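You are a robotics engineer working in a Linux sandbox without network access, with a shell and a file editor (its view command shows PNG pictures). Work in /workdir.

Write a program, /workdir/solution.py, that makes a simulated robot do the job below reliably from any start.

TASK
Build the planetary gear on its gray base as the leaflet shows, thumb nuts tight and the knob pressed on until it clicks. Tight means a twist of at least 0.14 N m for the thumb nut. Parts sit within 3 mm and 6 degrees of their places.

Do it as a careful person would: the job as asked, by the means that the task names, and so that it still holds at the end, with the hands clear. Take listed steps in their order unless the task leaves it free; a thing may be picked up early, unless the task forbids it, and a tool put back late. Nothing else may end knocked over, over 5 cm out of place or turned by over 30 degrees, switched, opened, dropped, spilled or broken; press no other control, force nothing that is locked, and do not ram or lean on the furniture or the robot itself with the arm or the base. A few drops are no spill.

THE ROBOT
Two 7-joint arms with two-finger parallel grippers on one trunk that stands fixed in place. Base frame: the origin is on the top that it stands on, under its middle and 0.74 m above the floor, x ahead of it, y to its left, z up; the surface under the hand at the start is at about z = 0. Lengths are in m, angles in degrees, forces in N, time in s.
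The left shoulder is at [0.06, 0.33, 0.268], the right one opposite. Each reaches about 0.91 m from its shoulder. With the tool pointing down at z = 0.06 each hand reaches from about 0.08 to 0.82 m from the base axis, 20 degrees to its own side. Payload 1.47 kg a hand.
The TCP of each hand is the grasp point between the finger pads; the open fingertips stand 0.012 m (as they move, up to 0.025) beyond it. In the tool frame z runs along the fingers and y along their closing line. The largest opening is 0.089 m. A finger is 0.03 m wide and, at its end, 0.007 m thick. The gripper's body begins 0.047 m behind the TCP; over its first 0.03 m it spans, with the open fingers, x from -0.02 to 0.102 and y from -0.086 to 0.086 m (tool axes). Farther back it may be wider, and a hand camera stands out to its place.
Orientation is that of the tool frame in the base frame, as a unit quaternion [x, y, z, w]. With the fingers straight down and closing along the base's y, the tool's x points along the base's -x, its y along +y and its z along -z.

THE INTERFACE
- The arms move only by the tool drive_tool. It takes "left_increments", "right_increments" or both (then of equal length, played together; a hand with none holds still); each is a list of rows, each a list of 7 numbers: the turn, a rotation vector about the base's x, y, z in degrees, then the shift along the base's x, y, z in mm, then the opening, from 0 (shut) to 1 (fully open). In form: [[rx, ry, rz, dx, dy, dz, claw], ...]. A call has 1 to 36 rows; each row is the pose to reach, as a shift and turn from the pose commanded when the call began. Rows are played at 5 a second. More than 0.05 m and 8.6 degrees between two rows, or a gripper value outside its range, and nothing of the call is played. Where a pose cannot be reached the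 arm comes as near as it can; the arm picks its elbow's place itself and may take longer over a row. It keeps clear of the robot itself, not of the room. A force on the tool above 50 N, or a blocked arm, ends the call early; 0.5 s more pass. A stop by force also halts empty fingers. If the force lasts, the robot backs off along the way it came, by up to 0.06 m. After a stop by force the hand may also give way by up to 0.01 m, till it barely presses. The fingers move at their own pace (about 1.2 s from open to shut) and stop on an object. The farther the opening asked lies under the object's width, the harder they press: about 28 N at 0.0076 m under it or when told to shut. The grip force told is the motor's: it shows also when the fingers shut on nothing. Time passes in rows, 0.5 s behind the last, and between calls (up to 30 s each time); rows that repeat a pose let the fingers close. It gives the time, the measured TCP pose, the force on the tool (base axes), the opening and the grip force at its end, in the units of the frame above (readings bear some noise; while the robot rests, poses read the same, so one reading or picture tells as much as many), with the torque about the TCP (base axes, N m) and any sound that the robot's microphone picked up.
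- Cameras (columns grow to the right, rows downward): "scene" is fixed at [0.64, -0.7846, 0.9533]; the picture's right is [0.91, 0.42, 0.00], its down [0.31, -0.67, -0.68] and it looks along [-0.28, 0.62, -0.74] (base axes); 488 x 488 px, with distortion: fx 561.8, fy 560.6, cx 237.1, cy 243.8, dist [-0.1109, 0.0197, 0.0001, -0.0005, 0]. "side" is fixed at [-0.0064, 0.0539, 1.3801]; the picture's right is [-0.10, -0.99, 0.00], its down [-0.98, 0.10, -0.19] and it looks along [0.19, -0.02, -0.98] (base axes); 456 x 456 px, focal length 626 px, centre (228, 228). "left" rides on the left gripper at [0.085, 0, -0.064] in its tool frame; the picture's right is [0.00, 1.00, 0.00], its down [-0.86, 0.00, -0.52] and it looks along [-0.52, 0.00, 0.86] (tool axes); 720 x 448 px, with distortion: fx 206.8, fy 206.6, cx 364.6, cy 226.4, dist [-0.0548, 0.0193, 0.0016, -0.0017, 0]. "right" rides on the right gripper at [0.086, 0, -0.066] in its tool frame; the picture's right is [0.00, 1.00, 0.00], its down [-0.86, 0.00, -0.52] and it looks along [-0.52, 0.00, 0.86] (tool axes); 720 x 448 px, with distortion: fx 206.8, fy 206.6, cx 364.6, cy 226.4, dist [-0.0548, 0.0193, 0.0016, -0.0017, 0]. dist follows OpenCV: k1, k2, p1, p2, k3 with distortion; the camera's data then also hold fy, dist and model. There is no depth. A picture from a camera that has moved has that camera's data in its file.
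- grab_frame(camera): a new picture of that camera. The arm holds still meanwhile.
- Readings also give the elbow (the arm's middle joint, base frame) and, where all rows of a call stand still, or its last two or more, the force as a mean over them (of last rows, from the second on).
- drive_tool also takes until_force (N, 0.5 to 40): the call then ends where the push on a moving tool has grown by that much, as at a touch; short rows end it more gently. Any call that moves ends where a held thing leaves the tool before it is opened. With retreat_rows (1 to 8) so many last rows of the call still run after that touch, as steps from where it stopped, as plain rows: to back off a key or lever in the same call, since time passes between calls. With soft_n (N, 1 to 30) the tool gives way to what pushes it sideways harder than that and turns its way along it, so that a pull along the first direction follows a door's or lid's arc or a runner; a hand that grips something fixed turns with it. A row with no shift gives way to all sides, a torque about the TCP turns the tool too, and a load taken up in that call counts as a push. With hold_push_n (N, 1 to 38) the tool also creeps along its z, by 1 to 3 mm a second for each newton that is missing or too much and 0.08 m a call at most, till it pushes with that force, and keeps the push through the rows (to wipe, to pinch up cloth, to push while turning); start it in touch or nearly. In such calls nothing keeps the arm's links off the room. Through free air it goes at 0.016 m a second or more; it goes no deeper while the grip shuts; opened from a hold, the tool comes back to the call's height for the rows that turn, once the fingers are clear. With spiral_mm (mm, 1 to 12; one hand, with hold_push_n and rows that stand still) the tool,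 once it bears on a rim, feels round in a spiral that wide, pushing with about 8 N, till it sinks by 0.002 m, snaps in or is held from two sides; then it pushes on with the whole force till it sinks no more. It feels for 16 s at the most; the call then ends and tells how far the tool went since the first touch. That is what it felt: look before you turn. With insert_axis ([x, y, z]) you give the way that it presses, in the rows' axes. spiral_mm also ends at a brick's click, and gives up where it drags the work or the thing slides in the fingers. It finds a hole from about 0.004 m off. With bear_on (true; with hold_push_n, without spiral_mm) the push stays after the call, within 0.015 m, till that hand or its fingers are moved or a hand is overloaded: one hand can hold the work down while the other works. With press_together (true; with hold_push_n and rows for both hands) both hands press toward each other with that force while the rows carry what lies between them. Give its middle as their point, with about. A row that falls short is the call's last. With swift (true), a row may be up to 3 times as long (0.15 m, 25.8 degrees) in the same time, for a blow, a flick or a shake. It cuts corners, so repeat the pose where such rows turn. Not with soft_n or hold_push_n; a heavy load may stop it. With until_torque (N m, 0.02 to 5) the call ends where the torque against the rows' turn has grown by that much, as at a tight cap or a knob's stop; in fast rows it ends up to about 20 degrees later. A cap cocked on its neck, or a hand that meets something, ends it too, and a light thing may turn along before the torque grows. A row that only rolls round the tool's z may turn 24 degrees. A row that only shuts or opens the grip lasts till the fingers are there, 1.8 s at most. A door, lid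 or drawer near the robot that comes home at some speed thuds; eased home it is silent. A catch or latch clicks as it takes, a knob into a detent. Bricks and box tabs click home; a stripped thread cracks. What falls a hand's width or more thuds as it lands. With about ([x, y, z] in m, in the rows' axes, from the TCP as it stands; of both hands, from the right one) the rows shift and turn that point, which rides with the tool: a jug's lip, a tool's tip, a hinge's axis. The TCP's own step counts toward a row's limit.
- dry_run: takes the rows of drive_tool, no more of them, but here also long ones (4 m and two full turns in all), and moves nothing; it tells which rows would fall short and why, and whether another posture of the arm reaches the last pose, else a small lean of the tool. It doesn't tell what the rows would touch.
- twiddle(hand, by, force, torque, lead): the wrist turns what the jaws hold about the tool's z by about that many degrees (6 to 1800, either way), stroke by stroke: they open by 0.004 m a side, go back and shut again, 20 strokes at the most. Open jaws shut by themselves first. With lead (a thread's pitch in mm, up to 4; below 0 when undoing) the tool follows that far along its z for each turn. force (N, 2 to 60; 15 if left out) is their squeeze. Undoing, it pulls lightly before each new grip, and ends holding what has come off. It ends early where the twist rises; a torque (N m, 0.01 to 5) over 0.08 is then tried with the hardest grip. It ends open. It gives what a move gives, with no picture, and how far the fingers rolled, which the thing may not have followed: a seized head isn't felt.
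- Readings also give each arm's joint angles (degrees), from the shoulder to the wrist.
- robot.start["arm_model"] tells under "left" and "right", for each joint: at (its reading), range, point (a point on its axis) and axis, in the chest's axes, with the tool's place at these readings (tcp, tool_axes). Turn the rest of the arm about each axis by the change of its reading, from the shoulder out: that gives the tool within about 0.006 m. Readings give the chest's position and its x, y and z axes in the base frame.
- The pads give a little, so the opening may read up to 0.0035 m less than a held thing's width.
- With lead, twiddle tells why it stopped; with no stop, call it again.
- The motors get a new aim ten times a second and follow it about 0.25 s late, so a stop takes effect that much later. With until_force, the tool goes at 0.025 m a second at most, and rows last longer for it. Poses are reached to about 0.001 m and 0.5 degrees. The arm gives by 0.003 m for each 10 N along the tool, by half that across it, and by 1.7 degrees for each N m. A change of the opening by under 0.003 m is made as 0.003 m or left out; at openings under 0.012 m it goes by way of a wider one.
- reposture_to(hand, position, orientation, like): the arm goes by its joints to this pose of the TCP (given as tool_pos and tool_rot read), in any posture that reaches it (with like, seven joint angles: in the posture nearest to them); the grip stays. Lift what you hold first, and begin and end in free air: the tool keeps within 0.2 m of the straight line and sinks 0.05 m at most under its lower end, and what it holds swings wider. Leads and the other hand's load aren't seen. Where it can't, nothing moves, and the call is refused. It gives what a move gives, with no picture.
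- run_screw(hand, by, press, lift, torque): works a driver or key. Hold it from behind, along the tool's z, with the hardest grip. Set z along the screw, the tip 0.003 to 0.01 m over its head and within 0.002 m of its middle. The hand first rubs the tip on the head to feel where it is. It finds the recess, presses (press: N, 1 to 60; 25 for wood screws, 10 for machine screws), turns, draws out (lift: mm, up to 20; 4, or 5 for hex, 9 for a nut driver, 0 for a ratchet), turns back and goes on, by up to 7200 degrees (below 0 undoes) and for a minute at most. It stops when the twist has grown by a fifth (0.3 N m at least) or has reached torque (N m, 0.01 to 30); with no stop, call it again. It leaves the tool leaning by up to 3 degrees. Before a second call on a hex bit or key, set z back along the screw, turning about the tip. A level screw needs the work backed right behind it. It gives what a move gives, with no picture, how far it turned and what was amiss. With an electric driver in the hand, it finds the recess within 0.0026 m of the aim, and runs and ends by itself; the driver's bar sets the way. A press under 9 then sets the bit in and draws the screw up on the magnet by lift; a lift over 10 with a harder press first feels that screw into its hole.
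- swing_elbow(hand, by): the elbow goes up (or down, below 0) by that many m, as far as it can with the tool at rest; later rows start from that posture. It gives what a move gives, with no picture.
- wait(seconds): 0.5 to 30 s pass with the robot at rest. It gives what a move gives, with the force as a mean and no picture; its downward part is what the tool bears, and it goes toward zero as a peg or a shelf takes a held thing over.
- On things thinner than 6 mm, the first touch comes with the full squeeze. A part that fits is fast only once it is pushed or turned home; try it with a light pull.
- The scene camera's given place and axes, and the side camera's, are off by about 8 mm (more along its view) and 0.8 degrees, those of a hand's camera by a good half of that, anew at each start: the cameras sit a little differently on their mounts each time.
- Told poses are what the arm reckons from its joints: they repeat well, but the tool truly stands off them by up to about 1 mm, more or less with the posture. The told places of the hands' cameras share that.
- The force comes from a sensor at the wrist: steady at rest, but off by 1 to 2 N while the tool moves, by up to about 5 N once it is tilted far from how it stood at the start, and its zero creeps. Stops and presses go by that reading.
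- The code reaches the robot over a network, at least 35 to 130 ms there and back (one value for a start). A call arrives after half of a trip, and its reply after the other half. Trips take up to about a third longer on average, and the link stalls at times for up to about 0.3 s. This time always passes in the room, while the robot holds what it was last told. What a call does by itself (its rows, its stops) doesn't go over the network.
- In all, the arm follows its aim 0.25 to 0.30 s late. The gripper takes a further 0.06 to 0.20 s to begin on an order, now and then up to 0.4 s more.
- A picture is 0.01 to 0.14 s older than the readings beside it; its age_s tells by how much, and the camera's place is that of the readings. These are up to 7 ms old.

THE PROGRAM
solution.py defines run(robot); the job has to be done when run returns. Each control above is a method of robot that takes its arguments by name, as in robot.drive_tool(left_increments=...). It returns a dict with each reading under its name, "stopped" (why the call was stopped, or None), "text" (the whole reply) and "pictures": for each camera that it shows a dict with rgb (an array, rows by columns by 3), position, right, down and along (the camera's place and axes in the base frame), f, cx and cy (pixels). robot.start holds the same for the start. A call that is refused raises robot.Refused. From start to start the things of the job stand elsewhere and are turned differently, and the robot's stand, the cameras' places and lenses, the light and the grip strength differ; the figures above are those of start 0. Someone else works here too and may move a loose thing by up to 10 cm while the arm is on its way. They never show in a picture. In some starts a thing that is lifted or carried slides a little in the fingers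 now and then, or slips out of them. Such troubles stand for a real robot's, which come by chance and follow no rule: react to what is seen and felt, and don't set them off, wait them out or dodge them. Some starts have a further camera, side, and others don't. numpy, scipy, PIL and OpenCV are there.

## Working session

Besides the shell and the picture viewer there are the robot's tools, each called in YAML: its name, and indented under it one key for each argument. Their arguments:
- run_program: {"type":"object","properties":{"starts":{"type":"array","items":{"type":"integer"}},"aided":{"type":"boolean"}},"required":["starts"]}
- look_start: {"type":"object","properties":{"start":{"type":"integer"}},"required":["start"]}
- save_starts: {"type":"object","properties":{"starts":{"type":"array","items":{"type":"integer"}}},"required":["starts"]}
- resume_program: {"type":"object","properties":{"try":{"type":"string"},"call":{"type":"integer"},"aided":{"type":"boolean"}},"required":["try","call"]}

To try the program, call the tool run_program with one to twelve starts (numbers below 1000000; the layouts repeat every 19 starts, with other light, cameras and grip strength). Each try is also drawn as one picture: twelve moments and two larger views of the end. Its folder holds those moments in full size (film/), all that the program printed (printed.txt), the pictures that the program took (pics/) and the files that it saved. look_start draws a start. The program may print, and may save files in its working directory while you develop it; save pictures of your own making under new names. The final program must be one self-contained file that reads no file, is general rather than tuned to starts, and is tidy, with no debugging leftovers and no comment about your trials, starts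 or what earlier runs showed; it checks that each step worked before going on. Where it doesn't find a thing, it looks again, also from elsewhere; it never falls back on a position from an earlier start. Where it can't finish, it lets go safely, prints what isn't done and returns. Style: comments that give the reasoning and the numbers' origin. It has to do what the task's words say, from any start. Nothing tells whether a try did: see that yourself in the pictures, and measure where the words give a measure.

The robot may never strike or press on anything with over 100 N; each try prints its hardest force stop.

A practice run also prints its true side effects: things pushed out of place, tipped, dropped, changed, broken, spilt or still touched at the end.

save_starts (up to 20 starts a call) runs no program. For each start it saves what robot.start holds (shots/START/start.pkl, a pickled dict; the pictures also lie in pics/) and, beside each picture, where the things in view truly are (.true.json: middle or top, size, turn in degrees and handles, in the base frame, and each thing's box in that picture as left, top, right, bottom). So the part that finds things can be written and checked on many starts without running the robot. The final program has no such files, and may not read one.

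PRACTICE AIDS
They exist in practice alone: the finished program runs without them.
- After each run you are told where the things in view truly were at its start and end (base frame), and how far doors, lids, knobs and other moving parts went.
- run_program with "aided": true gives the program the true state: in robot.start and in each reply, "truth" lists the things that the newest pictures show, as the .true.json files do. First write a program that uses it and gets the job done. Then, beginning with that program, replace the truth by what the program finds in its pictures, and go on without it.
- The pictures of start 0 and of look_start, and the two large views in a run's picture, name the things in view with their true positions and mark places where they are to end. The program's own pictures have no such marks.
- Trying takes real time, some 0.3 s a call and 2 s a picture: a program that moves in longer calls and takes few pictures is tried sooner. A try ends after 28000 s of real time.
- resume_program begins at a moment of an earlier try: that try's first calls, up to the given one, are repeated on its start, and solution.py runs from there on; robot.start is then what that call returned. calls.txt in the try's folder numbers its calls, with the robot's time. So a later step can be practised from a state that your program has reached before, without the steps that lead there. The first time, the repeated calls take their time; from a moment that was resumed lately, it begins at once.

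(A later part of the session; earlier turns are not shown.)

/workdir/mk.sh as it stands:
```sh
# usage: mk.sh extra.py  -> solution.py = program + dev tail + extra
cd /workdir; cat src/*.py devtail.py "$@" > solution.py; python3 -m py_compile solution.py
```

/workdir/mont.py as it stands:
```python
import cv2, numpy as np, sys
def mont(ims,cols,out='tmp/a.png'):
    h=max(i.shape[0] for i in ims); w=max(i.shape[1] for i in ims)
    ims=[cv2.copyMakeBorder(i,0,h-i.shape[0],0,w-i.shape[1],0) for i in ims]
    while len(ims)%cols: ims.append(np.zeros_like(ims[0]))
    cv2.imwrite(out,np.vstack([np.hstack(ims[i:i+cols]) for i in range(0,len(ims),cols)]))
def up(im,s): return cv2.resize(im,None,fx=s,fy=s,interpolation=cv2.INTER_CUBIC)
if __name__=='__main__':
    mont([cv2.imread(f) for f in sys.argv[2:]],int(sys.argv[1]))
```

```bash
cd /workdir; cat src/i_build.py; cat tmp/devrun.py; cat tmp/drops.py; cat tmp/p.py; cat devtail.py | head -80
```

```text
# ---------------------------------------------------------------------------------------------
# Building
# ---------------------------------------------------------------------------------------------

LEAFLET = [(shape, xy) for shape, places in (
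    (BEARING, MIDDLE), (PIN, PIN_HOLES), (BUSHING, PIN_HOLES), (PLANET, PIN_HOLES), (SUN, MIDDLE), (RING, MIDDLE),
    (SPACER, STUDS), (CARRIER, MIDDLE), (NUT, STUDS), (KNOB, MIDDLE)) for xy in places]


class Builder(Porter):
    """Builds the parts in, one after the other."""

    home = False    # whether the present part was felt to go in: a nut till it was tight, the knob till it clicked

    def phase(self, shape):
        """The turn on the base at which a part's teeth or holes fit, or None for a round part."""
        planets = [thing.yaw for thing in self.seated if thing.shape is PLANET]
        mean = np.angle(np.exp(15j * np.radians(planets)).sum(), deg=True) / 15
        return {PLANET: mean, SUN: -mean * 15 / 12, RING: mean * 15 / 42, CARRIER: 0.0}.get(shape)

    def seat(self, arm, shape, xy):
        """A part in its place, where this arm reckons that to be."""
        thing = Thing(shape, at(xy, HANDLING[shape].seat), spin(self.phase(shape) or 0)).out_of(arm.base.pos, arm.base.rot)
        thing.among = self.built(arm)
        return thing

    def set_in(self, arm, seat):
        """Lowers the held part onto its place, feeling for it where it catches. Gives whether it went in."""
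        def is_in():
            return arm.load.pos[2] < how.release + np.clip((how.entry - how.release) / 3, 1.2 * MM, 3.5 * MM)

        shape, how, place = seat.shape, HANDLING[seat.shape], seat.pos
        keyed = self.phase(shape) is not None
        rot = self.bring(arm, at(place, how.release), [seat.rot * spin(a) for a in np.arange(0, 359, shape.period if keyed else 15)])
        if rot is None:
            return False
        self.lower(arm, at(place, how.entry + 30 * MM), rot, step=0.02)
        if not self.base_stands(arm, self.inspect(arm)):
            self.base_in_doubt = True
            raise Setback("the base seems to have moved")
        self.lower(arm, at(place, how.entry + 3 * MM), rot, step=0.005, until_force=4)
        x, y = (unit(at(arm.rot.apply(axis), 0.0)) for axis in (X, Y))
        # The spiral finds a single hole. The ring and the carrier have to be right in their turn
        # as well, so they are lifted and tried a little to each side instead.
        if shape in (RING, CARRIER):
            offsets = [(0, 0, 0), (0, 0, 0), (1, 0, 0), (-1, 0, 0), (0, 0, 1), (0, 0, -1), (0, 1, 0), (0, -1, 0),
                       (2, 0, 0), (-2, 0, 0), (0, 0, 2), (0, 0, -2)]
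        else:
            offsets = [(0, 0, 0), (0, 0, 1), (0, 0, -1)]
        beyond = 6 * MM if shape is NUT else MM if how.release == how.seat else 0
        for k, (along, across, twist) in enumerate(offsets):
            aside = place + (along * x + across * y) * (0.6 if shape is CARRIER else 1.1) * MM
            turned = spin(keyed * twist * math.degrees(0.6 * MM / shape.radius)) * rot
            if k:
                z = arm.load.pos[2]
                arm.rise(arm.aim[2] + 3 * MM, step=0.003)
                self.lower(arm, at(aside, z + 2 * MM), turned)
            self.lower(arm, at(aside, how.release - beyond), turned, step=0.002, until_force=4 if shape is NUT else 8)
            if not is_in():
                self.inspect(arm)
            if not is_in() and shape not in (RING, CARRIER):
                z = arm.load.pos[2]
                self.base_in_doubt |= not arm.feel(2 + k)
                if arm.load.pos[2] < z - 3 * MM:
                    place = arm.load.pos
                if not is_in():
                    self.inspect(arm)
            if is_in():
                return True
        self.lift(arm)
        return False

    def tighten(self, arm):
        """Runs a nut down its stud till the wrist feels it tight. Gives whether it did.

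        The thread's pitch is 1 mm, so it takes about 6 turns. 0.14 N m are asked for; the pads slip
        at little more than 0.2 N m, and the last calls ask less in case the grip is weak.
        """
        how, torques = HANDLING[NUT], [0.22, 0.22, 0.22, 0.19, 0.17, 0.16]
        way = min(arm.load.pos[2], how.entry) - how.seat
        arm.held, self.base_in_doubt = None, True
        while torques:
            # The hand follows the thread even where the pads slip, so it is given one spare turn at a time.
            reply = self.robot.twiddle(hand=arm.side, by=float(np.clip(way / MM * 360 + 180, 360, 1800)), lead=1,
                                       torque=torques[0] if way > 0 else torques.pop(0), force=15)
            stop = arm.finish(reply, guarded=True)
            arm.aim, arm.aim_rot, arm.aim_gap = arm.pos, arm.rot, arm.gap
            if "torque asked" in str(stop):
                return True
            way -= max(reply["fingers rolled"], 180) / 360 * MM
            arm.drive(at(arm.aim, how.seat + max(way, 0) + how.tip + TIP), tool(arm.yaw))
        return False

    def press(self, arm):
        """Presses the knob on, which takes about 18 N. Gives whether it clicked."""
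        for force in (22, 30, 38):
            arm.drive(arm.aim - Z * 10 * MM, step=0.002, until_force=force)
            if "snap" in str(arm.reply.get("heard")):
                return True
        return False

    def on_the_way(self, seat):
        """A part in its place, and at each height above it where it may have caught."""
        how = HANDLING[seat.shape]
        return [seat.moved(Z * z) for z in np.arange(0, how.entry - how.seat + 3 * MM, 3 * MM)]

    def check(self, seat, view):
        """Whether a picture shows the part just let go in its place."""
        freedoms = [shift(Z, 2 * MM), turn(Z, 3), shift(X, 0.1 * MM), shift(Y, 0.1 * MM)]
        rots = spins(PLANET) if seat.shape is PLANET else [seat.rot]
        fits = [Thing(seat.shape, thing.pos, rot, seat.among).fit([view], freedoms) for thing in self.on_the_way(seat) for rot in rots]
        best = max(fits, key=lambda thing: thing.merit + 0.05 * self.sits(thing, seat))
        self.seen = fits[0], best
        return best if self.sits(best, seat) and best.merit > FAINT * LEAST_MERIT[seat.shape] else None

    def read_planets(self, arm, view):
        """Measures how the planets are turned, as the sun may have turned them on its way in."""
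        built = self.built(arm)
        for planet, where in zip(self.seated, built[-len(self.seated):]):
            if planet.shape is PLANET:
                others = [thing for thing in built if thing is not where]
                seen = max((Thing(PLANET, where.pos, rot, others).fit([view], ON_A_LEVEL) for rot in spins(PLANET)),
                           key=lambda thing: thing.merit)
                if seen.merit > LEAST_MERIT[PLANET]:
                    planet.rot = spin(seen.yaw - arm.base.yaw)

    @staticmethod
    def sits(thing, seat):
        return np.linalg.norm(thing.middle - seat.middle) < 2.5 * MM and thing.axis[2] > math.cos(math.radians(5))

    def recover(self, shape, xy, places):
        """Seeks a missing part near each of the places in turn. Gives it if it sits in its seat, else enters it as loose."""
        for place in places:
            arm, views = self.look_round(place)
            if len(views) < 2:
                continue
            seat = self.seat(arm, shape, xy)
            near = np.linalg.norm(place - seat.pos[:2]) < 0.14
            thing = self.search(shape, place, arm, views, self.on_the_way(seat) if near else ())
            self.seen = thing, thing
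            if thing and thing.merit > max(0.8 * LEAST_MERIT[shape], 0.32):
                if self.sits(thing, seat) and (self.home or shape not in (NUT, KNOB)):
                    return thing.within(arm.base.pos, arm.base.rot)
                if thing.axis[2] > 0.98 and thing.pos[2] < 3 * MM:
                    thing.pos, thing.rot = at(thing.middle, 0.0), spin(thing.yaw)
                self.things.append(thing)
                return None
            if self.home:   # it shows too faintly to tell, but nowhere else either
                return seat.within(arm.base.pos, arm.base.rot)
        return None

    def attempt(self, shape, xy):
        """One attempt at a step. Gives the part, in the base's frame, if it is then built in."""
        self.home = False
        if not self.known(shape):
            self.survey(0.03 * (self.tries % 3 - 1))
        if not self.known(shape):
            last_seen = [thing.pos[:2] for thing in self.missed[::-1] if thing.shape is shape]
            return self.recover(shape, xy, [*last_seen, self.base, *np.array(self.spots())])
        arm = self.take(self.known(shape))
        seat = self.seat(arm, shape, xy)
        # A nut or the knob that is already on its shaft may cling to it, and is only driven home.
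        if shape not in (NUT, KNOB) or np.linalg.norm((arm.load.pos - seat.pos)[:2]) > 3 * MM:
            self.lift(arm)
            # The long parts leave a leaning hand room above the gear; the others need an upright one.
            handy = shape in (PIN, SUN) or arm.held.axis[2] < -0.99
            if not (handy and self.set_in(arm, seat)):
                thing = self.set_down(arm)
                if thing.axis[2] < 0.99:
                    return self.recover(shape, xy, [thing.middle[:2]])
                self.things.append(Thing(shape, at(thing.pos, 0.0), spin(thing.yaw)))
                return None
        seat.rot, hold = spin(arm.load.yaw), arm.aim
        self.home = self.tighten(arm) if shape is NUT else self.press(arm) if shape is KNOB else True
        self.let_go(arm)
        view = arm.view()
        thing = self.check(seat, view)
        if not (thing and self.home):
            raise Lost("it doesn't seem to sit in its place", seat.pos)
        if shape is SUN:
            self.read_planets(arm, view)
        if shape is PLANET and self.seated[-1].shape is PLANET:
            # The sun goes in only if all planets are turned alike; feeling for the pin may have turned this one.
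            off = wrap(self.seat(arm, shape, xy).yaw - thing.yaw, PLANET.period)
            if abs(off) > 3:
                arm.drive(hold + Z * MM, step=0.005, until_force=5)
                arm.drive(gap=0.0)
                arm.drive(rot=spin(off) * arm.aim_rot)
                self.let_go(arm)
                thing = self.check(seat, arm.view()) or thing
        return thing.within(arm.base.pos, arm.base.rot)

    def clear_hands(self):
        for arm in self.arms:
            if arm.held:
                self.lift(arm)
                self.things.append(self.set_down(arm))
            elif arm.aim[2] < TRAVEL_Z - MM:
                self.let_go(arm)
                arm.rise(TRAVEL_Z)

    def build_in(self, shape, xy):
        trouble, self.home = None, False
        for self.tries in range(10):
            try:
                if trouble:
                    self.clear_hands()
                if self.base_in_doubt:
                    self.follow_base()
                if isinstance(trouble, Lost):
                    thing = self.recover(shape, xy, [trouble.place])
                else:
                    thing = self.attempt(shape, xy)
                trouble = None
                if thing:
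                    self.seated.append(Thing(shape, at(xy, HANDLING[shape].seat), spin(thing.yaw)))
                    return
            except Setback as why:
                print(f"The {shape.name}: {why}.")
                trouble = why
        raise Stuck(f"the {shape.name} could not be built in")

    def prepare(self):
        guess = self.find_base()
        for arm in self.arms:
            if not self.calibrate(arm, guess):
                raise Stuck(f"the {arm.side} camera could not be calibrated")
            self.base, guess = self.left.base.pos[:2], (*arm.base.pos[:2], arm.base.yaw)
        self.survey()


def run(robot):
    builder = Builder(robot)
    try:
        builder.prepare()
        for shape, xy in LEAFLET:
            builder.build_in(shape, xy)
        print("The planetary gear is built.")
    except (Stuck, Setback) as why:
        print(f"Stopped: {why}. Not done:", ", ".join(shape.name for shape, _ in LEAFLET[len(builder.seated):]))
    builder.clear_hands()
    for arm in builder.arms:
        builder.park(arm)
import builtins, traceback, pickle, time
def print(*a): log('##', *a); _P.append(' '.join(map(str, a))[:90])
_P = []
_TN = {'bearing':'ball bearing','pin':'planet pin','bushing':'flanged bushing','planet gear':'planet gear','spacer':'tall spacer','sun gear':'sun gear','ring gear':'ring gear','carrier':'carrier plate','thumb nut':'thumb nut','knob':'hand knob'}
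def _true(robot, thing):
    T = [t for t in (robot.truth or []) if t['name'] == _TN[thing.shape.name]]
    if not T: return ''
    t = min(T, key=lambda t: np.linalg.norm(t['centre'] - thing.middle))
    return 'TRUE %s yaw %.0f tilt %.0f' % (_f(np.array(t['centre']) - thing.middle), wrap(t['yaw'] - thing.yaw, thing.shape.period) if thing.shape.lobes else 0, t['tilt'])
def _wrap(name, after):
    f = getattr(Builder, name)
    def g(self, *a):
        pre = a[0].load if name == 'inspect' else None; t0 = time.process_time()
        r = f(self, *a); self.dt = time.process_time() - t0; after(self, r, pre, *a); return r
    setattr(Builder, name, g)
_wrap('inspect', lambda s, r, pre, arm: log('#H', pre.shape.name[:4], 'pic', s.robot.pics, *['%s m%.2f' % (_f(t.pos - pre.pos), t.merit) for t in s.seen], 'took', _f(arm.load.pos - pre.pos), _true(s.robot, pre)))
_wrap('check', lambda s, r, pre, seat, view: log('#C', seat.shape.name[:4], 'pic', s.robot.pics, *['%s m%.2f' % (_f(t.pos - seat.pos), t.merit) for t in s.seen], 'ok' if r else 'NOT', 'yaw %.0f' % wrap(s.seen[1].yaw - seat.yaw, seat.shape.period), _true(s.robot, seat)))
def _srch(s, r, pre, shape, xy, arm, views, *g):
    log('#S', shape.name[:4], 'pic', s.robot.pics, 'at', _f(xy, 1000, 0), '%d views %.0fs' % (len(views), s.dt), r and '%s tilt %.0f m%.2f %s' % (_f(r.middle), math.degrees(math.acos(np.clip(r.axis[2], -1, 1))), r.merit, _true(s.robot, r)))
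    pickle.dump(dict(shape=shape.name, xy=xy, n=len(views), pic=s.robot.pics, mount=arm.mount, side=arm.side, truth=s.robot.truth, base=(arm.base.pos, arm.base.yaw), gap=arm.gap,
        things=[(t.shape.name, t.pos, t.rot.as_quat()) for t in s.things], seated=[(t.shape.name, t.pos, t.rot.as_quat()) for t in s.seated]), open('search%03d.pkl' % s.robot.pics, 'wb'))
_wrap('search', _srch)
_wrap('base_stands', lambda s, r, pre, arm, view: log('#B %.1f m%.2f' % (s.based[0] * 1000, s.based[1]), r))
_wrap('follow_base', lambda s, r, pre: log('#B now', _f(s.left.base.pos), '%.2f' % s.left.base.yaw))
def _prep(s, r, pre):
    log('#B start', _f(s.left.base.pos), '%.2f' % s.left.base.yaw)
    pickle.dump({a.side: (a.mount, a.base.pos, a.base.yaw) for a in s.arms}, open('cal.pkl', 'wb'))
_wrap('prepare', _prep)
_take = Builder.take
def _tk(self, thing):
    log('#F', thing.shape.name, ' '.join('%s%s%.0f' % (t.shape.name[:3], _f(t.pos[:2], 1000, 0), t.merit * 100) for t in [thing] + [t for t in self.things if t is not thing and (t.shape is thing.shape or not self.seated)]))
    return _take(self, thing)
Builder.take = _tk
_run = run
def run(robot):
    robot = Proxy(robot)
    try: _run(robot)
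    except Exception: log(traceback.format_exc()); _P.append(traceback.format_exc()[-150:])
    builtins.print('\n'.join(_P[-6:]))
# ---- harness: induced drops ----
_bring = Builder.bring
_S = {'rng': None, 'done': set()}
def _br(self, arm, pos, rots):
    if _S['rng'] is None: _S['rng'] = np.random.default_rng(int(abs(self.left.mount[0]) * 1e8))
    rng = _S['rng']; step = len(self.seated)
    to_seat = np.linalg.norm(pos[:2] - self.base) < 0.06
    if not to_seat or step in _S['done']: return _bring(self, arm, pos, rots)
    _S['done'].add(step)
    if rng.random() > DROP_P: return _bring(self, arm, pos, rots)
    mode = rng.choice(['table', 'table', 'near', 'over', 'low']); shape = arm.held.shape
    start = arm.aim.copy(); v = np.zeros(3)
    if mode == 'table': v = unit(at(pos - start, 0.0)) * 0.04
    else:
        rot = _bring(self, arm, pos, rots)
        if rot is None: return rot
        if mode == 'low': self.lower(arm, at(pos, HANDLING[shape].entry + 20 * MM), rot)
        if mode == 'near':
            d = unit(at(start - pos, 0.0)); arm.drive(arm.aim + d * 0.08); v = -d * 0.02
    log('#D', shape.name, mode, _f(arm.pos))
    g = (arm.gap + 0.012) / FULL_GAP
    rows = [[0, 0, 0, *map(float, v * k * 1000), 0.0 if k < 1 else g] for k in range(1, 4)] + [[0, 0, 0, *map(float, v * 3000), 0.0]] * 4
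    r = self.robot.drive_tool(**{arm.side + '_increments': rows}); arm.aim = arm.aim + 3 * v
    arm.finish(r, True); arm.drive(gap=0.0)
    log('#D not lost?', arm.gap)
    return _bring(self, arm, pos, rots)
Builder.bring = _br
DROP_P = 0.4

# ======== development only ========
_LOG = open('log.txt', 'w')
def log(*a): _LOG.write(' '.join(map(str, a)) + '\n'); _LOG.flush()
def _f(v, s=1000, n=1): return '[' + ' '.join('%.*f' % (n, x * s) for x in v) + ']'
class Proxy:
    def __init__(s, r): s.r = r; s.start = r.start; s.Refused = r.Refused; s.n = 0; s.last = r.start; s.pics = 0; s.truth = None
    def __getattr__(s, name):
        def call(**kw):
            try: r = getattr(s.r, name)(**kw)
            except s.Refused as e:
                log('   REFUSED', name, str(e)[:90], kw.get('hand'), _f(kw.get('position', []))); raise
            if name == 'dry_run':
                log('   dry', r['text'][:200].replace('\n', ' ')); return r
            s.n += 1
            if name == 'grab_frame':
                s.pics += 1; s.truth = r.get('truth'); log('%4d pic#%d %s' % (s.n, s.pics, kw['camera'])); return r
            s.last = r
            d = kw.get('hand') or ('left' if 'left_increments' in kw else 'right' if 'right_increments' in kw else 'left')
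            ex = [(k, v) for k, v in r.items() if not (k.startswith(('left', 'right', 'chest', 'hardest', 'stops so', 'stopped')) or k in ('t', 'text', 'pictures', 'truth'))]
            o = {k: v for k, v in kw.items() if k not in ('hand', 'left_increments', 'right_increments', 'position', 'orientation', 'like')}
            R = Rotation.from_quat(r[d + '_tool_rot'])
            log('%4d %s %s %.0f' % (s.n, name[:4], d[0], r['t']), _f(r[d + '_tool_pos']), 'y%.1f' % wrap(bearing_of(R.apply([0, 1, 0])) - 90), 'F' + _f(r[d + '_ft_force'], 1), 'T' + _f(r[d + '_ft_torque'], 1, 2), 'g%.1f' % (r[d + '_finger_gap'] * 1000), o or '', ('STOP ' + r['stopped'].split('): ')[-1][:50]) if r['stopped'] else '', ex or '')
            return r
        return call
```

```bash
cd /workdir; sh mk.sh tmp/devrun.py; cat lg.sh seg.sh dev.py; ls runs/032_start48 runs/032_start48/film | head -40
```

```text
# usage: lg.sh RUNNUMBER  -> the events of all its starts
cd /workdir; for d in runs/$1_*; do echo "== $d"; grep -E '^#(D|S|#)|NOT|^Trace|Error|False$' $d/log.txt | sed -E 's/^## The //; s/ views/v/' | cut -c1-${2:-130}; done
# usage: seg.sh RUNDIR PATTERN N  -> N compact log lines from the first match on
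grep -m1 -A${3:-15} -E "$2" /workdir/runs/$1/log.txt | grep -v 'pic#' | sed -E 's/ T\[[^]]*\]//; s/STOP the force.*as was as/STOP/; s/hold_push_n.*spiral_mm/spiral/; s/, .insert_axis.*-1\]\}//; s/.until_force.: /uf/' | cut -c1-${4:-125}
"""offline helpers: load the program's modules and saved pictures"""
import glob, json, re, sys, time, pickle, os
import numpy as np, cv2
from mont import mont, up
def build(extra=''):
    return ''.join(open(f).read() for f in sorted(glob.glob('/workdir/src/*.py')))+extra
exec(compile(build(),'built','exec'),globals())
def pic(png):
    c=json.load(open(png[:-4]+'.json')); c['rgb']=cv2.imread(png)[:,:,::-1].copy(); return c
def bgr(v): return np.ascontiguousarray(v.rgb[:,:,::-1]).astype(np.uint8)
def dots(im,uv,s=1,col=(0,255,0),o=(0,0),r=1):
    for p in np.asarray(uv).reshape(-1,2):
        if np.isfinite(p).all() and abs(p).max()<1e4: cv2.circle(im,(int(round(((p[0]-o[0]+.5)*s-.5)*8)),int(round(((p[1]-o[1]+.5)*s-.5)*8))),int(r*8),col,-1,cv2.LINE_AA,3)
    return im
def crop(v,uv0,half,s):
    o=np.round(uv0).astype(int)-half
    im=cv2.copyMakeBorder(bgr(v),300,300,300,300,0)[o[1]+300:o[1]+300+2*half,o[0]+300:o[0]+300+2*half]
    return up(im,s),o
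def label(im,t,y=12,col=(0,255,255)): cv2.putText(im,t,(2,y),0,0.42,col,1,cv2.LINE_AA); return im
def run_pics(D):
    """the program's pictures, in the order taken"""
    fs=[f for f in glob.glob(D+'/pics/*.png') if not os.path.basename(f).startswith('000_')]
    return sorted(fs,key=lambda f:int(os.path.basename(f).split('_')[0]))
def rec(D):
    r=json.load(open(D+'/rec.json')); fs=run_pics(D)
    def view(n):
        f=fs[n-1]; side='left' if 'left' in f else 'right'
        v=View(pic(f),np.array(r['cal'][side][0])); v.side=side; v.file=f; return v
    r['view']=view; return r
def hand_of(v,side=None):
    """tool pose from the told camera place (offline only)"""
    place,axes=v.told
    y=axes[0]; a=axes[2]; d=axes[1]
    s,c=0.515,0.857
    z=c*a-s*d; x=np.cross(y,z); R=Rotation.from_matrix(np.array([x,y,z]).T)
    return place-R.apply([0.0865,0,-0.066]),R
def show(v,t,half=None,s=5,col=(0,255,0),txt=''):
    uv0=v.project(t.pos+t.rot.apply([0,0,t.shape.height/2])); d=np.linalg.norm(t.pos-v.place)
    half=half or int(1.25*207/d*max(t.shape.radius,t.shape.height*0.5)+6)
    im,o=crop(v,np.clip(uv0,0,[720,448]),half,s); dots(im,t.edges(v)[1],s,col,o,0.9); return label(im,txt)
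KIND={'ball bearing':BEARING,'planet pin':PIN,'flanged bushing':BUSHING,'planet gear':PLANET,'tall spacer':SPACER,'sun gear':SUN,'ring gear':RING,'carrier plate':CARRIER}
def cview(r,n):
    v=r['view'](n); v.spare_fingers(*hand_of(v),0.089); return v
def bestfit(v,sh,p,free=None):
    yaws=np.arange(0,sh.period,4 if sh.period<60 else 6)[:: 1 if sh.period<360 else 999] if sh.period>10 else np.arange(0,8.5,1.5)
    return max((Thing(sh,p,spin(y)).fit([v],free or ON_A_LEVEL,(3,2,1.5,1.2)) for y in yaws),key=lambda t:t.merit)
RUNS=sorted(glob.glob('/workdir/runs/02[23]_*'))
def slope_of(v,p): return np.hypot(*(p[:2]-v.place[:2]))/v.place[2]
class Run:
    """a dev run: views with the fingers spared, and the log's lines"""
    def __init__(s,D):
        s.D=D; s.fs=run_pics(D); s.L=open(D+'/log.txt').read().split('\n'); s.cal=pickle.load(open(D+'/cal.pkl','rb'))
        s.gaps={}; g={'l':0.089,'r':0.089}
        for l in s.L:
            m=re.match(r'\s*\d+ \w+ ([lr]) .* g([\d.]+)',l)
            if m: g[m[1]]=float(m[2])/1000
            m=re.match(r'\s*\d+ pic#(\d+) (\w)',l)
            if m: s.gaps[int(m[1])]=g[m[2]]
    def view(s,n):
        f=s.fs[n-1]; side='left' if 'left' in os.path.basename(f) else 'right'
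        v=View(pic(f),s.cal[side][0]); v.hand=hand_of(v); v.spare_fingers(*v.hand,s.gaps[n]); v.side=side; return v
SH={s.name:s for s in KINDS+[PIN]}
def load_search(f):
    """(cell, arm, shape, xy, views, true things) of a saved search"""
    d=pickle.load(open(f,'rb')); r=Run(os.path.dirname(f))
    class R: start=pickle.load(open('/workdir/shots/0/start.pkl','rb'))
    c=Builder(R)
    for arm in c.arms: m,p,y=r.cal[arm.side]; arm.mount=m; arm.base=Thing(BASE,p,spin(y))
    arm=c.left if d['side']=='left' else c.right; arm.base=Thing(BASE,d['base'][0],spin(d['base'][1])); c.base=c.left.base.pos[:2]
    c.things=[Thing(SH[n],p,Rotation.from_quat(q)) for n,p,q in d['things']]; c.seated=[Thing(SH[n],p,Rotation.from_quat(q)) for n,p,q in d['seated']]
    V=[r.view(n) for n in range(d['pic']-d['n']+1,d['pic']+1)]; sh=SH[d['shape']]
    T=[t for t in d['truth'] or [] if KIND.get(t['name'],NUT if 'nut' in t['name'] else KNOB) is sh]
    return c,arm,sh,d['xy'],V,T
runs/032_start48:
cal.pkl
calls.txt
film
film.png
log.txt
pics
printed.txt
solution.py

runs/032_start48/film:
00_0s.png
01_39s.png
02_82s.png
03_138s.png
04_209s.png
05_290s.png
06_404s.png
07_557s.png
08_767s.png
09_951s.png
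10_1159s.png
11_1393s.png
```

run_program:
  starts: [54,55,56,57,58,59,60,61]
  aided: true

```text
start 54: the program ran to its end; ended at 1458 s after 624 calls; force stops 0; side effects: none; picture: runs/034_start54/film.png
truly, at the start (base frame, m): ball bearing middle [0.218, -0.268, 0.006], turned -106.0 degrees; planet pin middle [0.35, -0.049, 0.029], turned -103.0 degrees; flanged bushing middle [0.407, -0.193, 0.01], turned -170.0 degrees; planet gear middle [0.185, -0.128, 0.01], turned -151.0 degrees; tall spacer middle [0.326, -0.259, 0.013], turned 46.0 degrees; planet pin middle [0.341, -0.088, 0.029], turned -103.0 degrees; flanged bushing middle [0.534, -0.048, 0.01], turned -41.0 degrees; planet gear middle [0.45, 0.23, 0.01], turned 87.0 degrees; tall spacer middle [0.172, -0.227, 0.013], turned 110.0 degrees; planet pin middle [0.332, -0.127, 0.029], turned -103.0 degrees; flanged bushing middle [0.14, 0.091, 0.01], turned -106.0 degrees; planet gear middle [0.252, -0.142, 0.01], turned -93.0 degrees; tall spacer middle [0.414, -0.313, 0.013], turned -117.0 degrees; sun gear middle [0.457, -0.199, 0.032], turned -172.0 degrees; ring gear middle [0.325, 0.353, 0.009], turned -111.0 degrees; carrier plate middle [0.494, 0.359, 0.009], turned 7.0 degrees
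truly, at the end (base frame, m): ball bearing middle [0.314, 0.129, 0.017], turned -78.0 degrees; planet pin middle [0.298, 0.1, 0.029], turned -75.0 degrees; flanged bushing middle [0.297, 0.158, 0.028], turned -105.0 degrees; planet gear middle [0.298, 0.158, 0.032], turned -69.0 degrees; tall spacer middle [0.333, 0.096, 0.031], turned 89.0 degrees; planet pin middle [0.297, 0.158, 0.029], turned -22.0 degrees; flanged bushing middle [0.298, 0.1, 0.028], turned -12.0 degrees; planet gear middle [0.298, 0.1, 0.032], turned 53.0 degrees; tall spacer middle [0.333, 0.163, 0.031], turned -180.0 degrees; planet pin middle [0.348, 0.13, 0.029], turned -139.0 degrees; planet gear middle [0.348, 0.129, 0.032], turned -67.0 degrees; tall spacer middle [0.276, 0.13, 0.031], turned -64.0 degrees; sun gear middle [0.314, 0.13, 0.044], turned -156.0 degrees; ring gear middle [0.315, 0.129, 0.027], turned -179.0 degrees; carrier plate middle [0.311, 0.129, 0.052], turned -90.0 degrees; thumb nut middle [0.333, 0.163, 0.061], turned 81.0 degrees
The bearing: it slipped out of the fingers.
The planetary gear is built.

start 55: the program ran to its end; ended at 1286 s after 479 calls; force stops 0; side effects: none; picture: runs/034_start55/film.png
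truly, at the start (base frame, m): ball bearing middle [0.215, -0.209, 0.006], turned 151.0 degrees; planet pin middle [0.38, -0.084, 0.029], turned -85.0 degrees; flanged bushing middle [0.209, 0.22, 0.01], turned 55.0 degrees; planet gear middle [0.51, -0.06, 0.01], turned 175.0 degrees; tall spacer middle [0.45, -0.083, 0.013], turned 34.0 degrees; planet pin middle [0.383, -0.124, 0.029], turned -85.0 degrees; flanged bushing middle [0.385, -0.034, 0.01], turned -84.0 degrees; planet gear middle [0.515, -0.301, 0.01], turned -144.0 degrees; tall spacer middle [0.448, -0.018, 0.013], turned 119.0 degrees; planet pin middle [0.387, -0.164, 0.029], turned -85.0 degrees; flanged bushing middle [0.619, -0.163, 0.01], turned 89.0 degrees; planet gear middle [0.413, -0.333, 0.01], turned 66.0 degrees; tall spacer middle [0.249, -0.146, 0.013], turned 89.0 degrees; sun gear middle [0.311, -0.085, 0.032], turned -82.0 degrees; ring gear middle [0.228, 0.331, 0.009], turned 79.0 degrees; carrier plate middle [0.415, 0.396, 0.009], turned -77.0 degrees
truly, at the end (base frame, m): ball bearing middle [0.315, 0.08, 0.017], turned -134.0 degrees; planet pin middle [0.298, 0.051, 0.029], turned -62.0 degrees; flanged bushing middle [0.349, 0.08, 0.028], turned 99.0 degrees; planet gear middle [0.298, 0.052, 0.032], turned 172.0 degrees; tall spacer middle [0.277, 0.08, 0.031], turned 32.0 degrees; planet pin middle [0.298, 0.109, 0.029], turned -1.0 degrees; flanged bushing middle [0.298, 0.051, 0.028], turned -59.0 degrees; planet gear middle [0.299, 0.109, 0.032], turned -19.0 degrees; tall spacer middle [0.334, 0.048, 0.031], turned 133.0 degrees; planet pin middle [0.349, 0.08, 0.029], turned -119.0 degrees; planet gear middle [0.348, 0.08, 0.032], turned -164.0 degrees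; tall spacer middle [0.334, 0.113, 0.031], turned 86.0 degrees; sun gear middle [0.315, 0.08, 0.044], turned -67.0 degrees; ring gear middle [0.315, 0.08, 0.027], turned -42.0 degrees; carrier plate middle [0.311, 0.08, 0.052], turned -90.0 degrees; thumb nut middle [0.334, 0.113, 0.061], turned -77.0 degrees
The bushing: it is no longer where it was seen.
The planetary gear is built.

start 56: the program ran to its end; ended at 1192 s after 474 calls; force stops 0; side effects: none; picture: runs/034_start56/film.png
truly, at the start (base frame, m): ball bearing middle [0.287, 0.06, 0.006], turned 103.0 degrees; planet pin middle [0.378, 0.014, 0.029], turned -102.0 degrees; flanged bushing middle [0.247, -0.207, 0.01], turned 9.0 degrees; planet gear middle [0.391, -0.189, 0.01], turned -139.0 degrees; tall spacer middle [0.433, 0.217, 0.013], turned 3.0 degrees; planet pin middle [0.37, -0.025, 0.029], turned -102.0 degrees; flanged bushing middle [0.37, 0.3, 0.01], turned 72.0 degrees; planet gear middle [0.494, -0.096, 0.01], turned -157.0 degrees; tall spacer middle [0.433, -0.127, 0.013], turned 0.0 degrees; planet pin middle [0.361, -0.064, 0.029], turned -102.0 degrees; flanged bushing middle [0.464, -0.021, 0.01], turned 132.0 degrees; planet gear middle [0.516, 0.093, 0.01], turned 161.0 degrees; tall spacer middle [0.178, 0.105, 0.013], turned 159.0 degrees; sun gear middle [0.121, -0.005, 0.032], turned 99.0 degrees; ring gear middle [0.196, 0.426, 0.009], turned 91.0 degrees; carrier plate middle [0.409, 0.475, 0.009], turned 51.0 degrees
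truly, at the end (base frame, m): ball bearing middle [0.315, 0.18, 0.017], turned 90.0 degrees; planet pin middle [0.298, 0.151, 0.029], turned -91.0 degrees; flanged bushing middle [0.298, 0.209, 0.028], turned 84.0 degrees; planet gear middle [0.297, 0.209, 0.032], turned -95.0 degrees; tall spacer middle [0.334, 0.213, 0.031], turned 33.0 degrees; flanged bushing middle [0.298, 0.151, 0.028], turned 42.0 degrees; planet gear middle [0.348, 0.18, 0.032], turned -168.0 degrees; tall spacer middle [0.334, 0.147, 0.031], turned 16.0 degrees; planet pin middle [0.348, 0.18, 0.029], turned -137.0 degrees; flanged bushing middle [0.348, 0.18, 0.028], turned 120.0 degrees; planet gear middle [0.297, 0.151, 0.032], turned -169.0 degrees; tall spacer middle [0.277, 0.18, 0.031], turned 173.0 degrees; sun gear middle [0.314, 0.18, 0.044], turned 91.0 degrees; ring gear middle [0.314, 0.18, 0.027], turned -68.0 degrees; carrier plate middle [0.316, 0.177, 0.052], turned 30.0 degrees; thumb nut middle [0.334, 0.147, 0.061], turned -43.0 degrees
The planetary gear is built.

start 57: the program ran to its end; ended at 1518 s after 685 calls; force stops 0; side effects: none; picture: runs/034_start57/film.png
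truly, at the start (base frame, m): ball bearing middle [0.327, -0.037, 0.006], turned -159.0 degrees; planet pin middle [0.391, -0.07, 0.029], turned -95.0 degrees; flanged bushing middle [0.247, -0.046, 0.01], turned -73.0 degrees; planet gear middle [0.144, -0.233, 0.01], turned -151.0 degrees; tall spacer middle [0.325, -0.09, 0.013], turned -128.0 degrees; planet pin middle [0.387, -0.11, 0.029], turned -95.0 degrees; flanged bushing middle [0.241, -0.26, 0.01], turned -6.0 degrees; planet gear middle [0.46, 0.027, 0.01], turned -9.0 degrees; tall spacer middle [0.524, -0.059, 0.013], turned 57.0 degrees; planet pin middle [0.384, -0.15, 0.029], turned -95.0 degrees; flanged bushing middle [0.477, -0.206, 0.01], turned 61.0 degrees; planet gear middle [0.232, -0.109, 0.01], turned -101.0 degrees; tall spacer middle [0.138, -0.043, 0.013], turned 138.0 degrees; sun gear middle [0.169, 0.007, 0.032], turned 80.0 degrees; ring gear middle [0.247, 0.267, 0.009], turned -85.0 degrees; carrier plate middle [0.434, 0.373, 0.009], turned -30.0 degrees
truly, at the end (base frame, m): ball bearing middle [0.315, 0.08, 0.017], turned -133.0 degrees; planet pin middle [0.298, 0.051, 0.029], turned -74.0 degrees; flanged bushing middle [0.348, 0.08, 0.028], turned -72.0 degrees; planet gear middle [0.298, 0.05, 0.032], turned -103.0 degrees; tall spacer middle [0.334, 0.047, 0.031], turned -98.0 degrees; planet pin middle [0.298, 0.109, 0.029], turned -26.0 degrees; flanged bushing middle [0.298, 0.109, 0.028], turned 73.0 degrees; planet gear middle [0.298, 0.109, 0.032], turned 19.0 degrees; tall spacer middle [0.334, 0.113, 0.031], turned 40.0 degrees; planet pin middle [0.348, 0.08, 0.029], turned -135.0 degrees; flanged bushing middle [0.298, 0.05, 0.028], turned 64.0 degrees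; planet gear middle [0.348, 0.08, 0.032], turned -102.0 degrees; tall spacer middle [0.277, 0.08, 0.031], turned 168.0 degrees; sun gear middle [0.315, 0.08, 0.044], turned 99.0 degrees; ring gear middle [0.314, 0.08, 0.027], turned -156.0 degrees; carrier plate middle [0.312, 0.08, 0.052], turned -90.0 degrees
The bearing: it is no longer where it was seen.
The planetary gear is built.

start 58: the program ran to its end; ended at 1675 s after 701 calls; force stops 0; side effects: none; picture: runs/034_start58/film.png
truly, at the start (base frame, m): ball bearing middle [0.169, -0.196, 0.006], turned -162.0 degrees; planet pin middle [0.444, -0.038, 0.029], turned -97.0 degrees; flanged bushing middle [0.601, -0.182, 0.01], turned -174.0 degrees; planet gear middle [0.168, 0.082, 0.01], turned -143.0 degrees; tall spacer middle [0.449, 0.093, 0.013], turned -167.0 degrees; planet pin middle [0.439, -0.078, 0.029], turned -97.0 degrees; flanged bushing middle [0.511, -0.26, 0.01], turned 134.0 degrees; planet gear middle [0.222, -0.079, 0.01], turned -172.0 degrees; tall spacer middle [0.303, -0.152, 0.013], turned -143.0 degrees; planet pin middle [0.434, -0.117, 0.029], turned -97.0 degrees; flanged bushing middle [0.53, -0.155, 0.01], turned 12.0 degrees; planet gear middle [0.254, -0.21, 0.01], turned -80.0 degrees; tall spacer middle [0.436, 0.058, 0.013], turned -38.0 degrees; sun gear middle [0.341, -0.249, 0.032], turned -133.0 degrees; ring gear middle [0.226, 0.355, 0.009], turned 109.0 degrees; carrier plate middle [0.407, 0.433, 0.009], turned 66.0 degrees
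truly, at the end (base frame, m): ball bearing middle [0.314, 0.08, 0.017], turned -85.0 degrees; planet pin middle [0.298, 0.109, 0.029], turned -54.0 degrees; planet gear middle [0.298, 0.05, 0.032], turned -127.0 degrees; tall spacer middle [0.277, 0.08, 0.031], turned -178.0 degrees; planet pin middle [0.348, 0.08, 0.029], turned -141.0 degrees; flanged bushing middle [0.298, 0.05, 0.028], turned 121.0 degrees; planet gear middle [0.348, 0.08, 0.032], turned -175.0 degrees; tall spacer middle [0.334, 0.113, 0.031], turned -159.0 degrees; planet pin middle [0.297, 0.05, 0.029], turned -171.0 degrees; flanged bushing middle [0.348, 0.08, 0.028], turned -22.0 degrees; planet gear middle [0.298, 0.109, 0.032], turned -9.0 degrees; tall spacer middle [0.333, 0.047, 0.031], turned 84.0 degrees; sun gear middle [0.314, 0.08, 0.044], turned -109.0 degrees; ring gear middle [0.315, 0.079, 0.027], turned -28.0 degrees; carrier plate middle [0.316, 0.076, 0.052], turned 30.0 degrees; thumb nut middle [0.276, 0.08, 0.061], turned -8.0 degrees
The pin: things no longer stand where they were seen.
The pin: things no longer stand where they were seen.
The pin: it is no longer where it was seen.
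The sun gear: things no longer stand where they were seen.
The spacer: it doesn't seem to sit in its place.
The planetary gear is built.

start 59: the program ran to its end; ended at 794 s after 453 calls; force stops 0; side effects: none; picture: runs/034_start59/film.png
truly, at the start (base frame, m): ball bearing middle [0.45, 0.216, 0.006], turned -40.0 degrees; planet pin middle [0.387, 0.13, 0.029], turned -90.0 degrees; flanged bushing middle [0.471, 0.404, 0.01], turned 0.0 degrees; planet gear middle [0.362, -0.067, 0.01], turned 18.0 degrees; tall spacer middle [0.536, -0.066, 0.013], turned 81.0 degrees; planet pin middle [0.387, 0.09, 0.029], turned -90.0 degrees; flanged bushing middle [0.195, 0.035, 0.01], turned -80.0 degrees; planet gear middle [0.485, 0.003, 0.01], turned -11.0 degrees; tall spacer middle [0.452, 0.458, 0.013], turned 2.0 degrees; planet pin middle [0.387, 0.05, 0.029], turned -90.0 degrees; flanged bushing middle [0.317, 0.122, 0.01], turned -2.0 degrees; planet gear middle [0.131, 0.262, 0.01], turned -162.0 degrees; tall spacer middle [0.231, 0.069, 0.013], turned 155.0 degrees; sun gear middle [0.246, 0.151, 0.032], turned 35.0 degrees; ring gear middle [0.169, 0.506, 0.009], turned -135.0 degrees; carrier plate middle [0.342, 0.541, 0.009], turned -105.0 degrees
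truly, at the end (base frame, m): ball bearing middle [0.315, 0.281, 0.019], turned -18.0 degrees; planet pin middle [0.298, 0.251, 0.029], turned -91.0 degrees; flanged bushing middle [0.298, 0.31, 0.028], turned -30.0 degrees; planet gear middle [0.298, 0.31, 0.032], turned 70.0 degrees; tall spacer middle [0.536, -0.066, 0.013], turned 81.0 degrees; planet pin middle [0.298, 0.31, 0.029], turned -26.0 degrees; flanged bushing middle [0.298, 0.251, 0.028], turned -35.0 degrees; planet gear middle [0.349, 0.281, 0.032], turned -48.0 degrees; tall spacer middle [0.452, 0.458, 0.013], turned 2.0 degrees; planet pin middle [0.349, 0.281, 0.029], turned -140.0 degrees; flanged bushing middle [0.349, 0.281, 0.028], turned -18.0 degrees; planet gear middle [0.131, 0.262, 0.01], turned -162.0 degrees; tall spacer middle [0.231, 0.069, 0.013], turned 155.0 degrees; sun gear middle [0.246, 0.151, 0.032], turned 35.0 degrees; ring gear middle [0.169, 0.506, 0.009], turned -135.0 degrees; carrier plate middle [0.342, 0.541, 0.009], turned -105.0 degrees
The planet gear: the fingers didn't get down beside it.
The planet gear: no hand can get at it.
The planet gear: the fingers didn't get down beside it.
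The planet gear: no hand can get at it.
The planet gear: the fingers didn't get down beside it.
Stopped: the planet gear could not be built in. Not done: planet gear, sun gear, ring gear

start 60: the program ran to its end; ended at 1361 s after 543 calls; force stops 0; side effects: none; picture: runs/034_start60/film.png
truly, at the start (base frame, m): ball bearing middle [0.511, 0.026, 0.006], turned -115.0 degrees; planet pin middle [0.397, 0.053, 0.029], turned -73.0 degrees; flanged bushing middle [0.235, -0.137, 0.01], turned 167.0 degrees; planet gear middle [0.549, -0.17, 0.01], turned -149.0 degrees; tall spacer middle [0.171, -0.14, 0.013], turned -105.0 degrees; planet pin middle [0.409, 0.015, 0.029], turned -73.0 degrees; flanged bushing middle [0.145, 0.12, 0.01], turned 47.0 degrees; planet gear middle [0.099, 0.027, 0.01], turned 120.0 degrees; tall spacer middle [0.415, -0.133, 0.013], turned 17.0 degrees; planet pin middle [0.42, -0.023, 0.029], turned -73.0 degrees; flanged bushing middle [0.49, -0.038, 0.01], turned 77.0 degrees; planet gear middle [0.437, 0.168, 0.01], turned 179.0 degrees; tall spacer middle [0.528, 0.109, 0.013], turned -106.0 degrees; sun gear middle [0.331, -0.205, 0.032], turned 43.0 degrees; ring gear middle [0.279, 0.449, 0.009], turned 121.0 degrees; carrier plate middle [0.444, 0.389, 0.009], turned 174.0 degrees
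truly, at the end (base frame, m): ball bearing middle [0.315, 0.181, 0.017], turned 15.0 degrees; planet pin middle [0.299, 0.152, 0.029], turned -65.0 degrees; flanged bushing middle [0.299, 0.152, 0.028], turned -142.0 degrees; planet gear middle [0.299, 0.152, 0.032], turned -142.0 degrees; tall spacer middle [0.334, 0.148, 0.031], turned -52.0 degrees; flanged bushing middle [0.298, 0.21, 0.028], turned 110.0 degrees; planet gear middle [0.298, 0.21, 0.032], turned 47.0 degrees; tall spacer middle [0.334, 0.213, 0.031], turned 84.0 degrees; planet pin middle [0.349, 0.181, 0.029], turned -122.0 degrees; flanged bushing middle [0.349, 0.181, 0.028], turned 62.0 degrees; planet gear middle [0.349, 0.181, 0.032], turned 145.0 degrees; tall spacer middle [0.277, 0.181, 0.031], turned -86.0 degrees; sun gear middle [0.315, 0.181, 0.044], turned 61.0 degrees; ring gear middle [0.316, 0.182, 0.027], turned 43.0 degrees; carrier plate middle [0.317, 0.184, 0.052], turned 150.0 degrees; thumb nut middle [0.277, 0.181, 0.061], turned -12.0 degrees
The bearing: it doesn't seem to sit in its place.
The sun gear: things no longer stand where they were seen.
The spacer: it doesn't seem to sit in its place.
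The planetary gear is built.

start 61: the program ran to its end; ended at 1358 s after 538 calls; force stops 0; side effects: none; picture: runs/034_start61/film.png
truly, at the start (base frame, m): ball bearing middle [0.462, -0.005, 0.006], turned 109.0 degrees; planet pin middle [0.405, -0.007, 0.029], turned -110.0 degrees; flanged bushing middle [0.188, 0.063, 0.01], turned 124.0 degrees; planet gear middle [0.152, 0.172, 0.01], turned -22.0 degrees; tall spacer middle [0.322, -0.265, 0.013], turned -12.0 degrees; planet pin middle [0.391, -0.045, 0.029], turned -110.0 degrees; flanged bushing middle [0.374, -0.287, 0.01], turned -87.0 degrees; planet gear middle [0.35, -0.205, 0.01], turned 109.0 degrees; tall spacer middle [0.542, -0.205, 0.013], turned -91.0 degrees; planet pin middle [0.378, -0.082, 0.029], turned -110.0 degrees; flanged bushing middle [0.537, 0.19, 0.01], turned 156.0 degrees; planet gear middle [0.255, -0.076, 0.01], turned 56.0 degrees; tall spacer middle [0.237, 0.012, 0.013], turned 156.0 degrees; sun gear middle [0.109, 0.096, 0.032], turned -148.0 degrees; ring gear middle [0.338, 0.363, 0.009], turned 163.0 degrees; carrier plate middle [0.493, 0.381, 0.009], turned -106.0 degrees
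truly, at the end (base frame, m): ball bearing middle [0.314, 0.129, 0.017], turned 75.0 degrees; planet pin middle [0.297, 0.1, 0.029], turned -91.0 degrees; flanged bushing middle [0.297, 0.159, 0.028], turned 180.0 degrees; planet gear middle [0.297, 0.158, 0.032], turned 76.0 degrees; tall spacer middle [0.333, 0.163, 0.031], turned -57.0 degrees; planet pin middle [0.297, 0.158, 0.029], turned -5.0 degrees; flanged bushing middle [0.347, 0.13, 0.028], turned -89.0 degrees; planet gear middle [0.297, 0.1, 0.032], turned 124.0 degrees; tall spacer middle [0.333, 0.097, 0.031], turned -33.0 degrees; planet pin middle [0.348, 0.13, 0.029], turned -135.0 degrees; flanged bushing middle [0.297, 0.1, 0.028], turned -134.0 degrees; planet gear middle [0.347, 0.13, 0.032], turned 54.0 degrees; tall spacer middle [0.276, 0.129, 0.031], turned 165.0 degrees; sun gear middle [0.314, 0.129, 0.044], turned -94.0 degrees; ring gear middle [0.314, 0.13, 0.027], turned 105.0 degrees; carrier plate middle [0.315, 0.132, 0.052], turned 150.0 degrees
The bushing: it is no longer where it was seen.
The planet gear: it slipped out of the fingers.
The planetary gear is built.
```

```bash
cd /workdir; sh lg.sh 034 150; sh seg.sh 034_start59 '#F planet gear pla\[13' 30
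```

```text
== runs/034_start54
bearing: it slipped out of the fingers.
#S bear pic 35 at [473 48] 4v 1s [462.8 -8.5 5.4] tilt 2 m0.67 TRUE [0.2 2.5 0.6] yaw 0 tilt 0
planetary gear is built.
== runs/034_start55
bushing: it is no longer where it was seen.
#S bush pic 64 at [386 -35] 4v 4s [319.4 -18.2 10.7] tilt 1 m0.63 TRUE [-1.4 1.2 -0.7] yaw 0 tilt 0
planetary gear is built.
== runs/034_start56
planetary gear is built.
== runs/034_start57
bearing: it is no longer where it was seen.
#S bear pic 34 at [327 -38] 4v 2s [272.8 -20.8 5.6] tilt 5 m0.58 TRUE [-0.8 1.8 0.4] yaw 0 tilt 0
planetary gear is built.
== runs/034_start58
pin: things no longer stand where they were seen.
pin: it is no longer where it was seen.
#S pin pic 55 at [437 -81] 4v 3s [564.9 -76.8 9.2] tilt 89 m0.46 TRUE [-121.9 38.8 19.8] yaw 0 tilt 0
pin: the fingers didn't close on it.
#S pin pic 60 at [565 -100] 4v 3s [587.2 -29.0 10.2] tilt 91 m0.52 TRUE [-144.2 -9.0 18.8] yaw 0 tilt 0
pin: no hand can get at it.
pin: it is no longer where it was seen.
#S pin pic 71 at [438 -81] 4v 3s [340.9 -1.2 16.6] tilt 90 m0.41 TRUE [8.1 81.2 12.4] yaw 0 tilt 0
pin: no hand can get at it.
pin: things no longer stand where they were seen.
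pin: things no longer stand where they were seen.
pin: it is no longer where it was seen.
#S pin pic 91 at [438 -82] 4v 3s [433.6 -120.5 29.6] tilt 2 m0.45 TRUE [0.4 1.5 -0.6] yaw 0 tilt 0
sun gear: things no longer stand where they were seen.
#C spac pic 167 [0.0 0.0 -0.3] m0.21 [0.0 0.0 2.6] m0.26 NOT yaw 0 TRUE [0.2 1.1 -0.0] yaw 0 tilt 0
spacer: it doesn't seem to sit in its place.
#S spac pic 171 at [334 46] 4v 14s [334.1 45.8 32.9] tilt 1 m0.46 TRUE [-0.1 1.2 -1.9] yaw 0 tilt 0
planetary gear is built.
== runs/034_start59
#C bear pic 34 [0.0 0.0 -0.6] m0.32 [-0.0 0.0 2.7] m0.43 NOT yaw -0 TRUE [-1.3 -1.3 2.0] yaw 0 tilt 16
bearing: it doesn't seem to sit in its place.
#S bear pic 38 at [315 281] 4v 1s [315.0 282.0 17.6] tilt 12 m0.61 TRUE [-1.0 -2.0 1.4] yaw 0 tilt 16
bearing: it slipped out of the fingers.
#S bear pic 43 at [306 276] 4v 1s [314.8 282.0 18.9] tilt 4 m0.52 TRUE [0.2 -1.0 0.1] yaw 0 tilt 18
planet gear: the fingers didn't get down beside it.
planet gear: no hand can get at it.
planet gear: no hand can get at it.
planet gear: no hand can get at it.
planet gear: the fingers didn't get down beside it.
planet gear: the fingers didn't get down beside it.
planet gear: no hand can get at it.
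planet gear: the fingers didn't get down beside it.
planet gear: no hand can get at it.
planet gear: the fingers didn't get down beside it.
## Stopped: the planet gear could not be built in. Not done: planet gear, sun gear, ring gear, spacer, spacer, spacer, carrier, thumb nut, thumb nut, 
== runs/034_start60
#C bear pic 34 [0.0 0.0 0.4] m0.31 [0.0 0.0 5.0] m0.39 NOT yaw -0 TRUE [-0.7 -0.3 3.0] yaw 0 tilt 19
bearing: it doesn't seem to sit in its place.
#S bear pic 38 at [316 181] 4v 1s [315.6 181.9 18.5] tilt 3 m0.48 TRUE [-0.6 -0.9 1.5] yaw 0 tilt 19
sun gear: things no longer stand where they were seen.
#C spac pic 117 [0.0 0.0 -1.0] m0.28 [-0.0 -0.0 1.9] m0.29 NOT yaw 0 TRUE [-1.0 -1.6 -0.0] yaw 0 tilt 0
spacer: it doesn't seem to sit in its place.
#S spac pic 121 at [335 149] 4v 15s [335.3 148.7 31.6] tilt 1 m0.40 TRUE [-1.3 -1.7 -0.6] yaw 0 tilt 0
planetary gear is built.
== runs/034_start61
bushing: it is no longer where it was seen.
#S bush pic 65 at [536 189] 4v 2s [497.8 248.0 11.0] tilt 1 m0.55 TRUE [1.2 2.0 -1.0] yaw 0 tilt 0
planet gear: it slipped out of the fingers.
#S plan pic 79 at [202 -143] 4v 14s [198.0 -132.8 9.2] tilt 0 m0.56 TRUE [1.0 1.8 0.8] yaw -0 tilt 0
planetary gear is built.
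#F planet gear pla[132 263]58
 261 driv l 448 [297.6 310.3 140.5] y178.2 F[-0.8 -0.4 -0.2] g25.5   
 262 repo l 450 [134.3 261.8 139.9] y141.4 F[-1.1 -0.2 -0.8] g25.5   
 264 driv l 452 [134.6 261.1 107.8] y141.5 F[-0.7 -0.4 -0.6] g34.5 {uf5}  
 266 driv l 453 [134.6 261.1 107.9] y141.5 F[-1.0 -0.2 -0.2] g34.5 {uf5}  
## The planet gear: the fingers didn't get down beside it.
 267 driv l 454 [134.6 261.1 107.9] y141.5 F[-1.0 -0.5 -0.5] g41.3   
 268 driv l 456 [133.8 261.2 152.6] y141.4 F[-1.0 -0.2 -0.8] g41.3   
 269 driv l 457 [134.3 261.4 248.3] y141.6 F[-0.6 -0.1 -0.7] g41.3   
#F planet gear pla[132 263]58
   REFUSED reposture_to it found no way there; nothing moved left [134.6 262.8 140.0]
 270 repo l 461 [269.8 621.6 379.8] y29.0 F[-0.9 -0.5 -0.5] g41.3   
   REFUSED reposture_to it found no way there; nothing moved right [134.5 264.3 140.0]
   REFUSED reposture_to it found no way there; nothing moved right [132.8 260.4 140.0]
## The planet gear: no hand can get at it.
 271 repo r 468 [530.0 -98.8 149.5] y0.0 F[0.1 0.7 -0.3] g8.0   
 273 repo r 476 [270.2 -419.8 379.6] y1.9 F[0.3 0.5 -0.4] g8.0   
 274 repo l 482 [215.0 -98.3 150.0] y-0.2 F[-0.9 -0.1 -0.5] g41.3   
 276 repo l 484 [373.6 -99.2 150.8] y-0.1 F[-1.2 -0.5 -0.6] g41.3   
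 278 repo l 487 [528.8 121.2 150.6] y-0.1 F[-0.9 -0.5 -0.7] g41.3   
 280 repo l 490 [376.1 121.0 149.8] y-0.1 F[-1.2 -0.5 -0.5] g41.3   
 282 repo l 492 [215.3 121.7 149.7] y-0.1 F[-0.9 -0.5 -0.7] g41.3   
 284 repo l 494 [274.8 345.8 149.4] y15.1 F[-0.7 -0.5 -0.5] g41.3   
```

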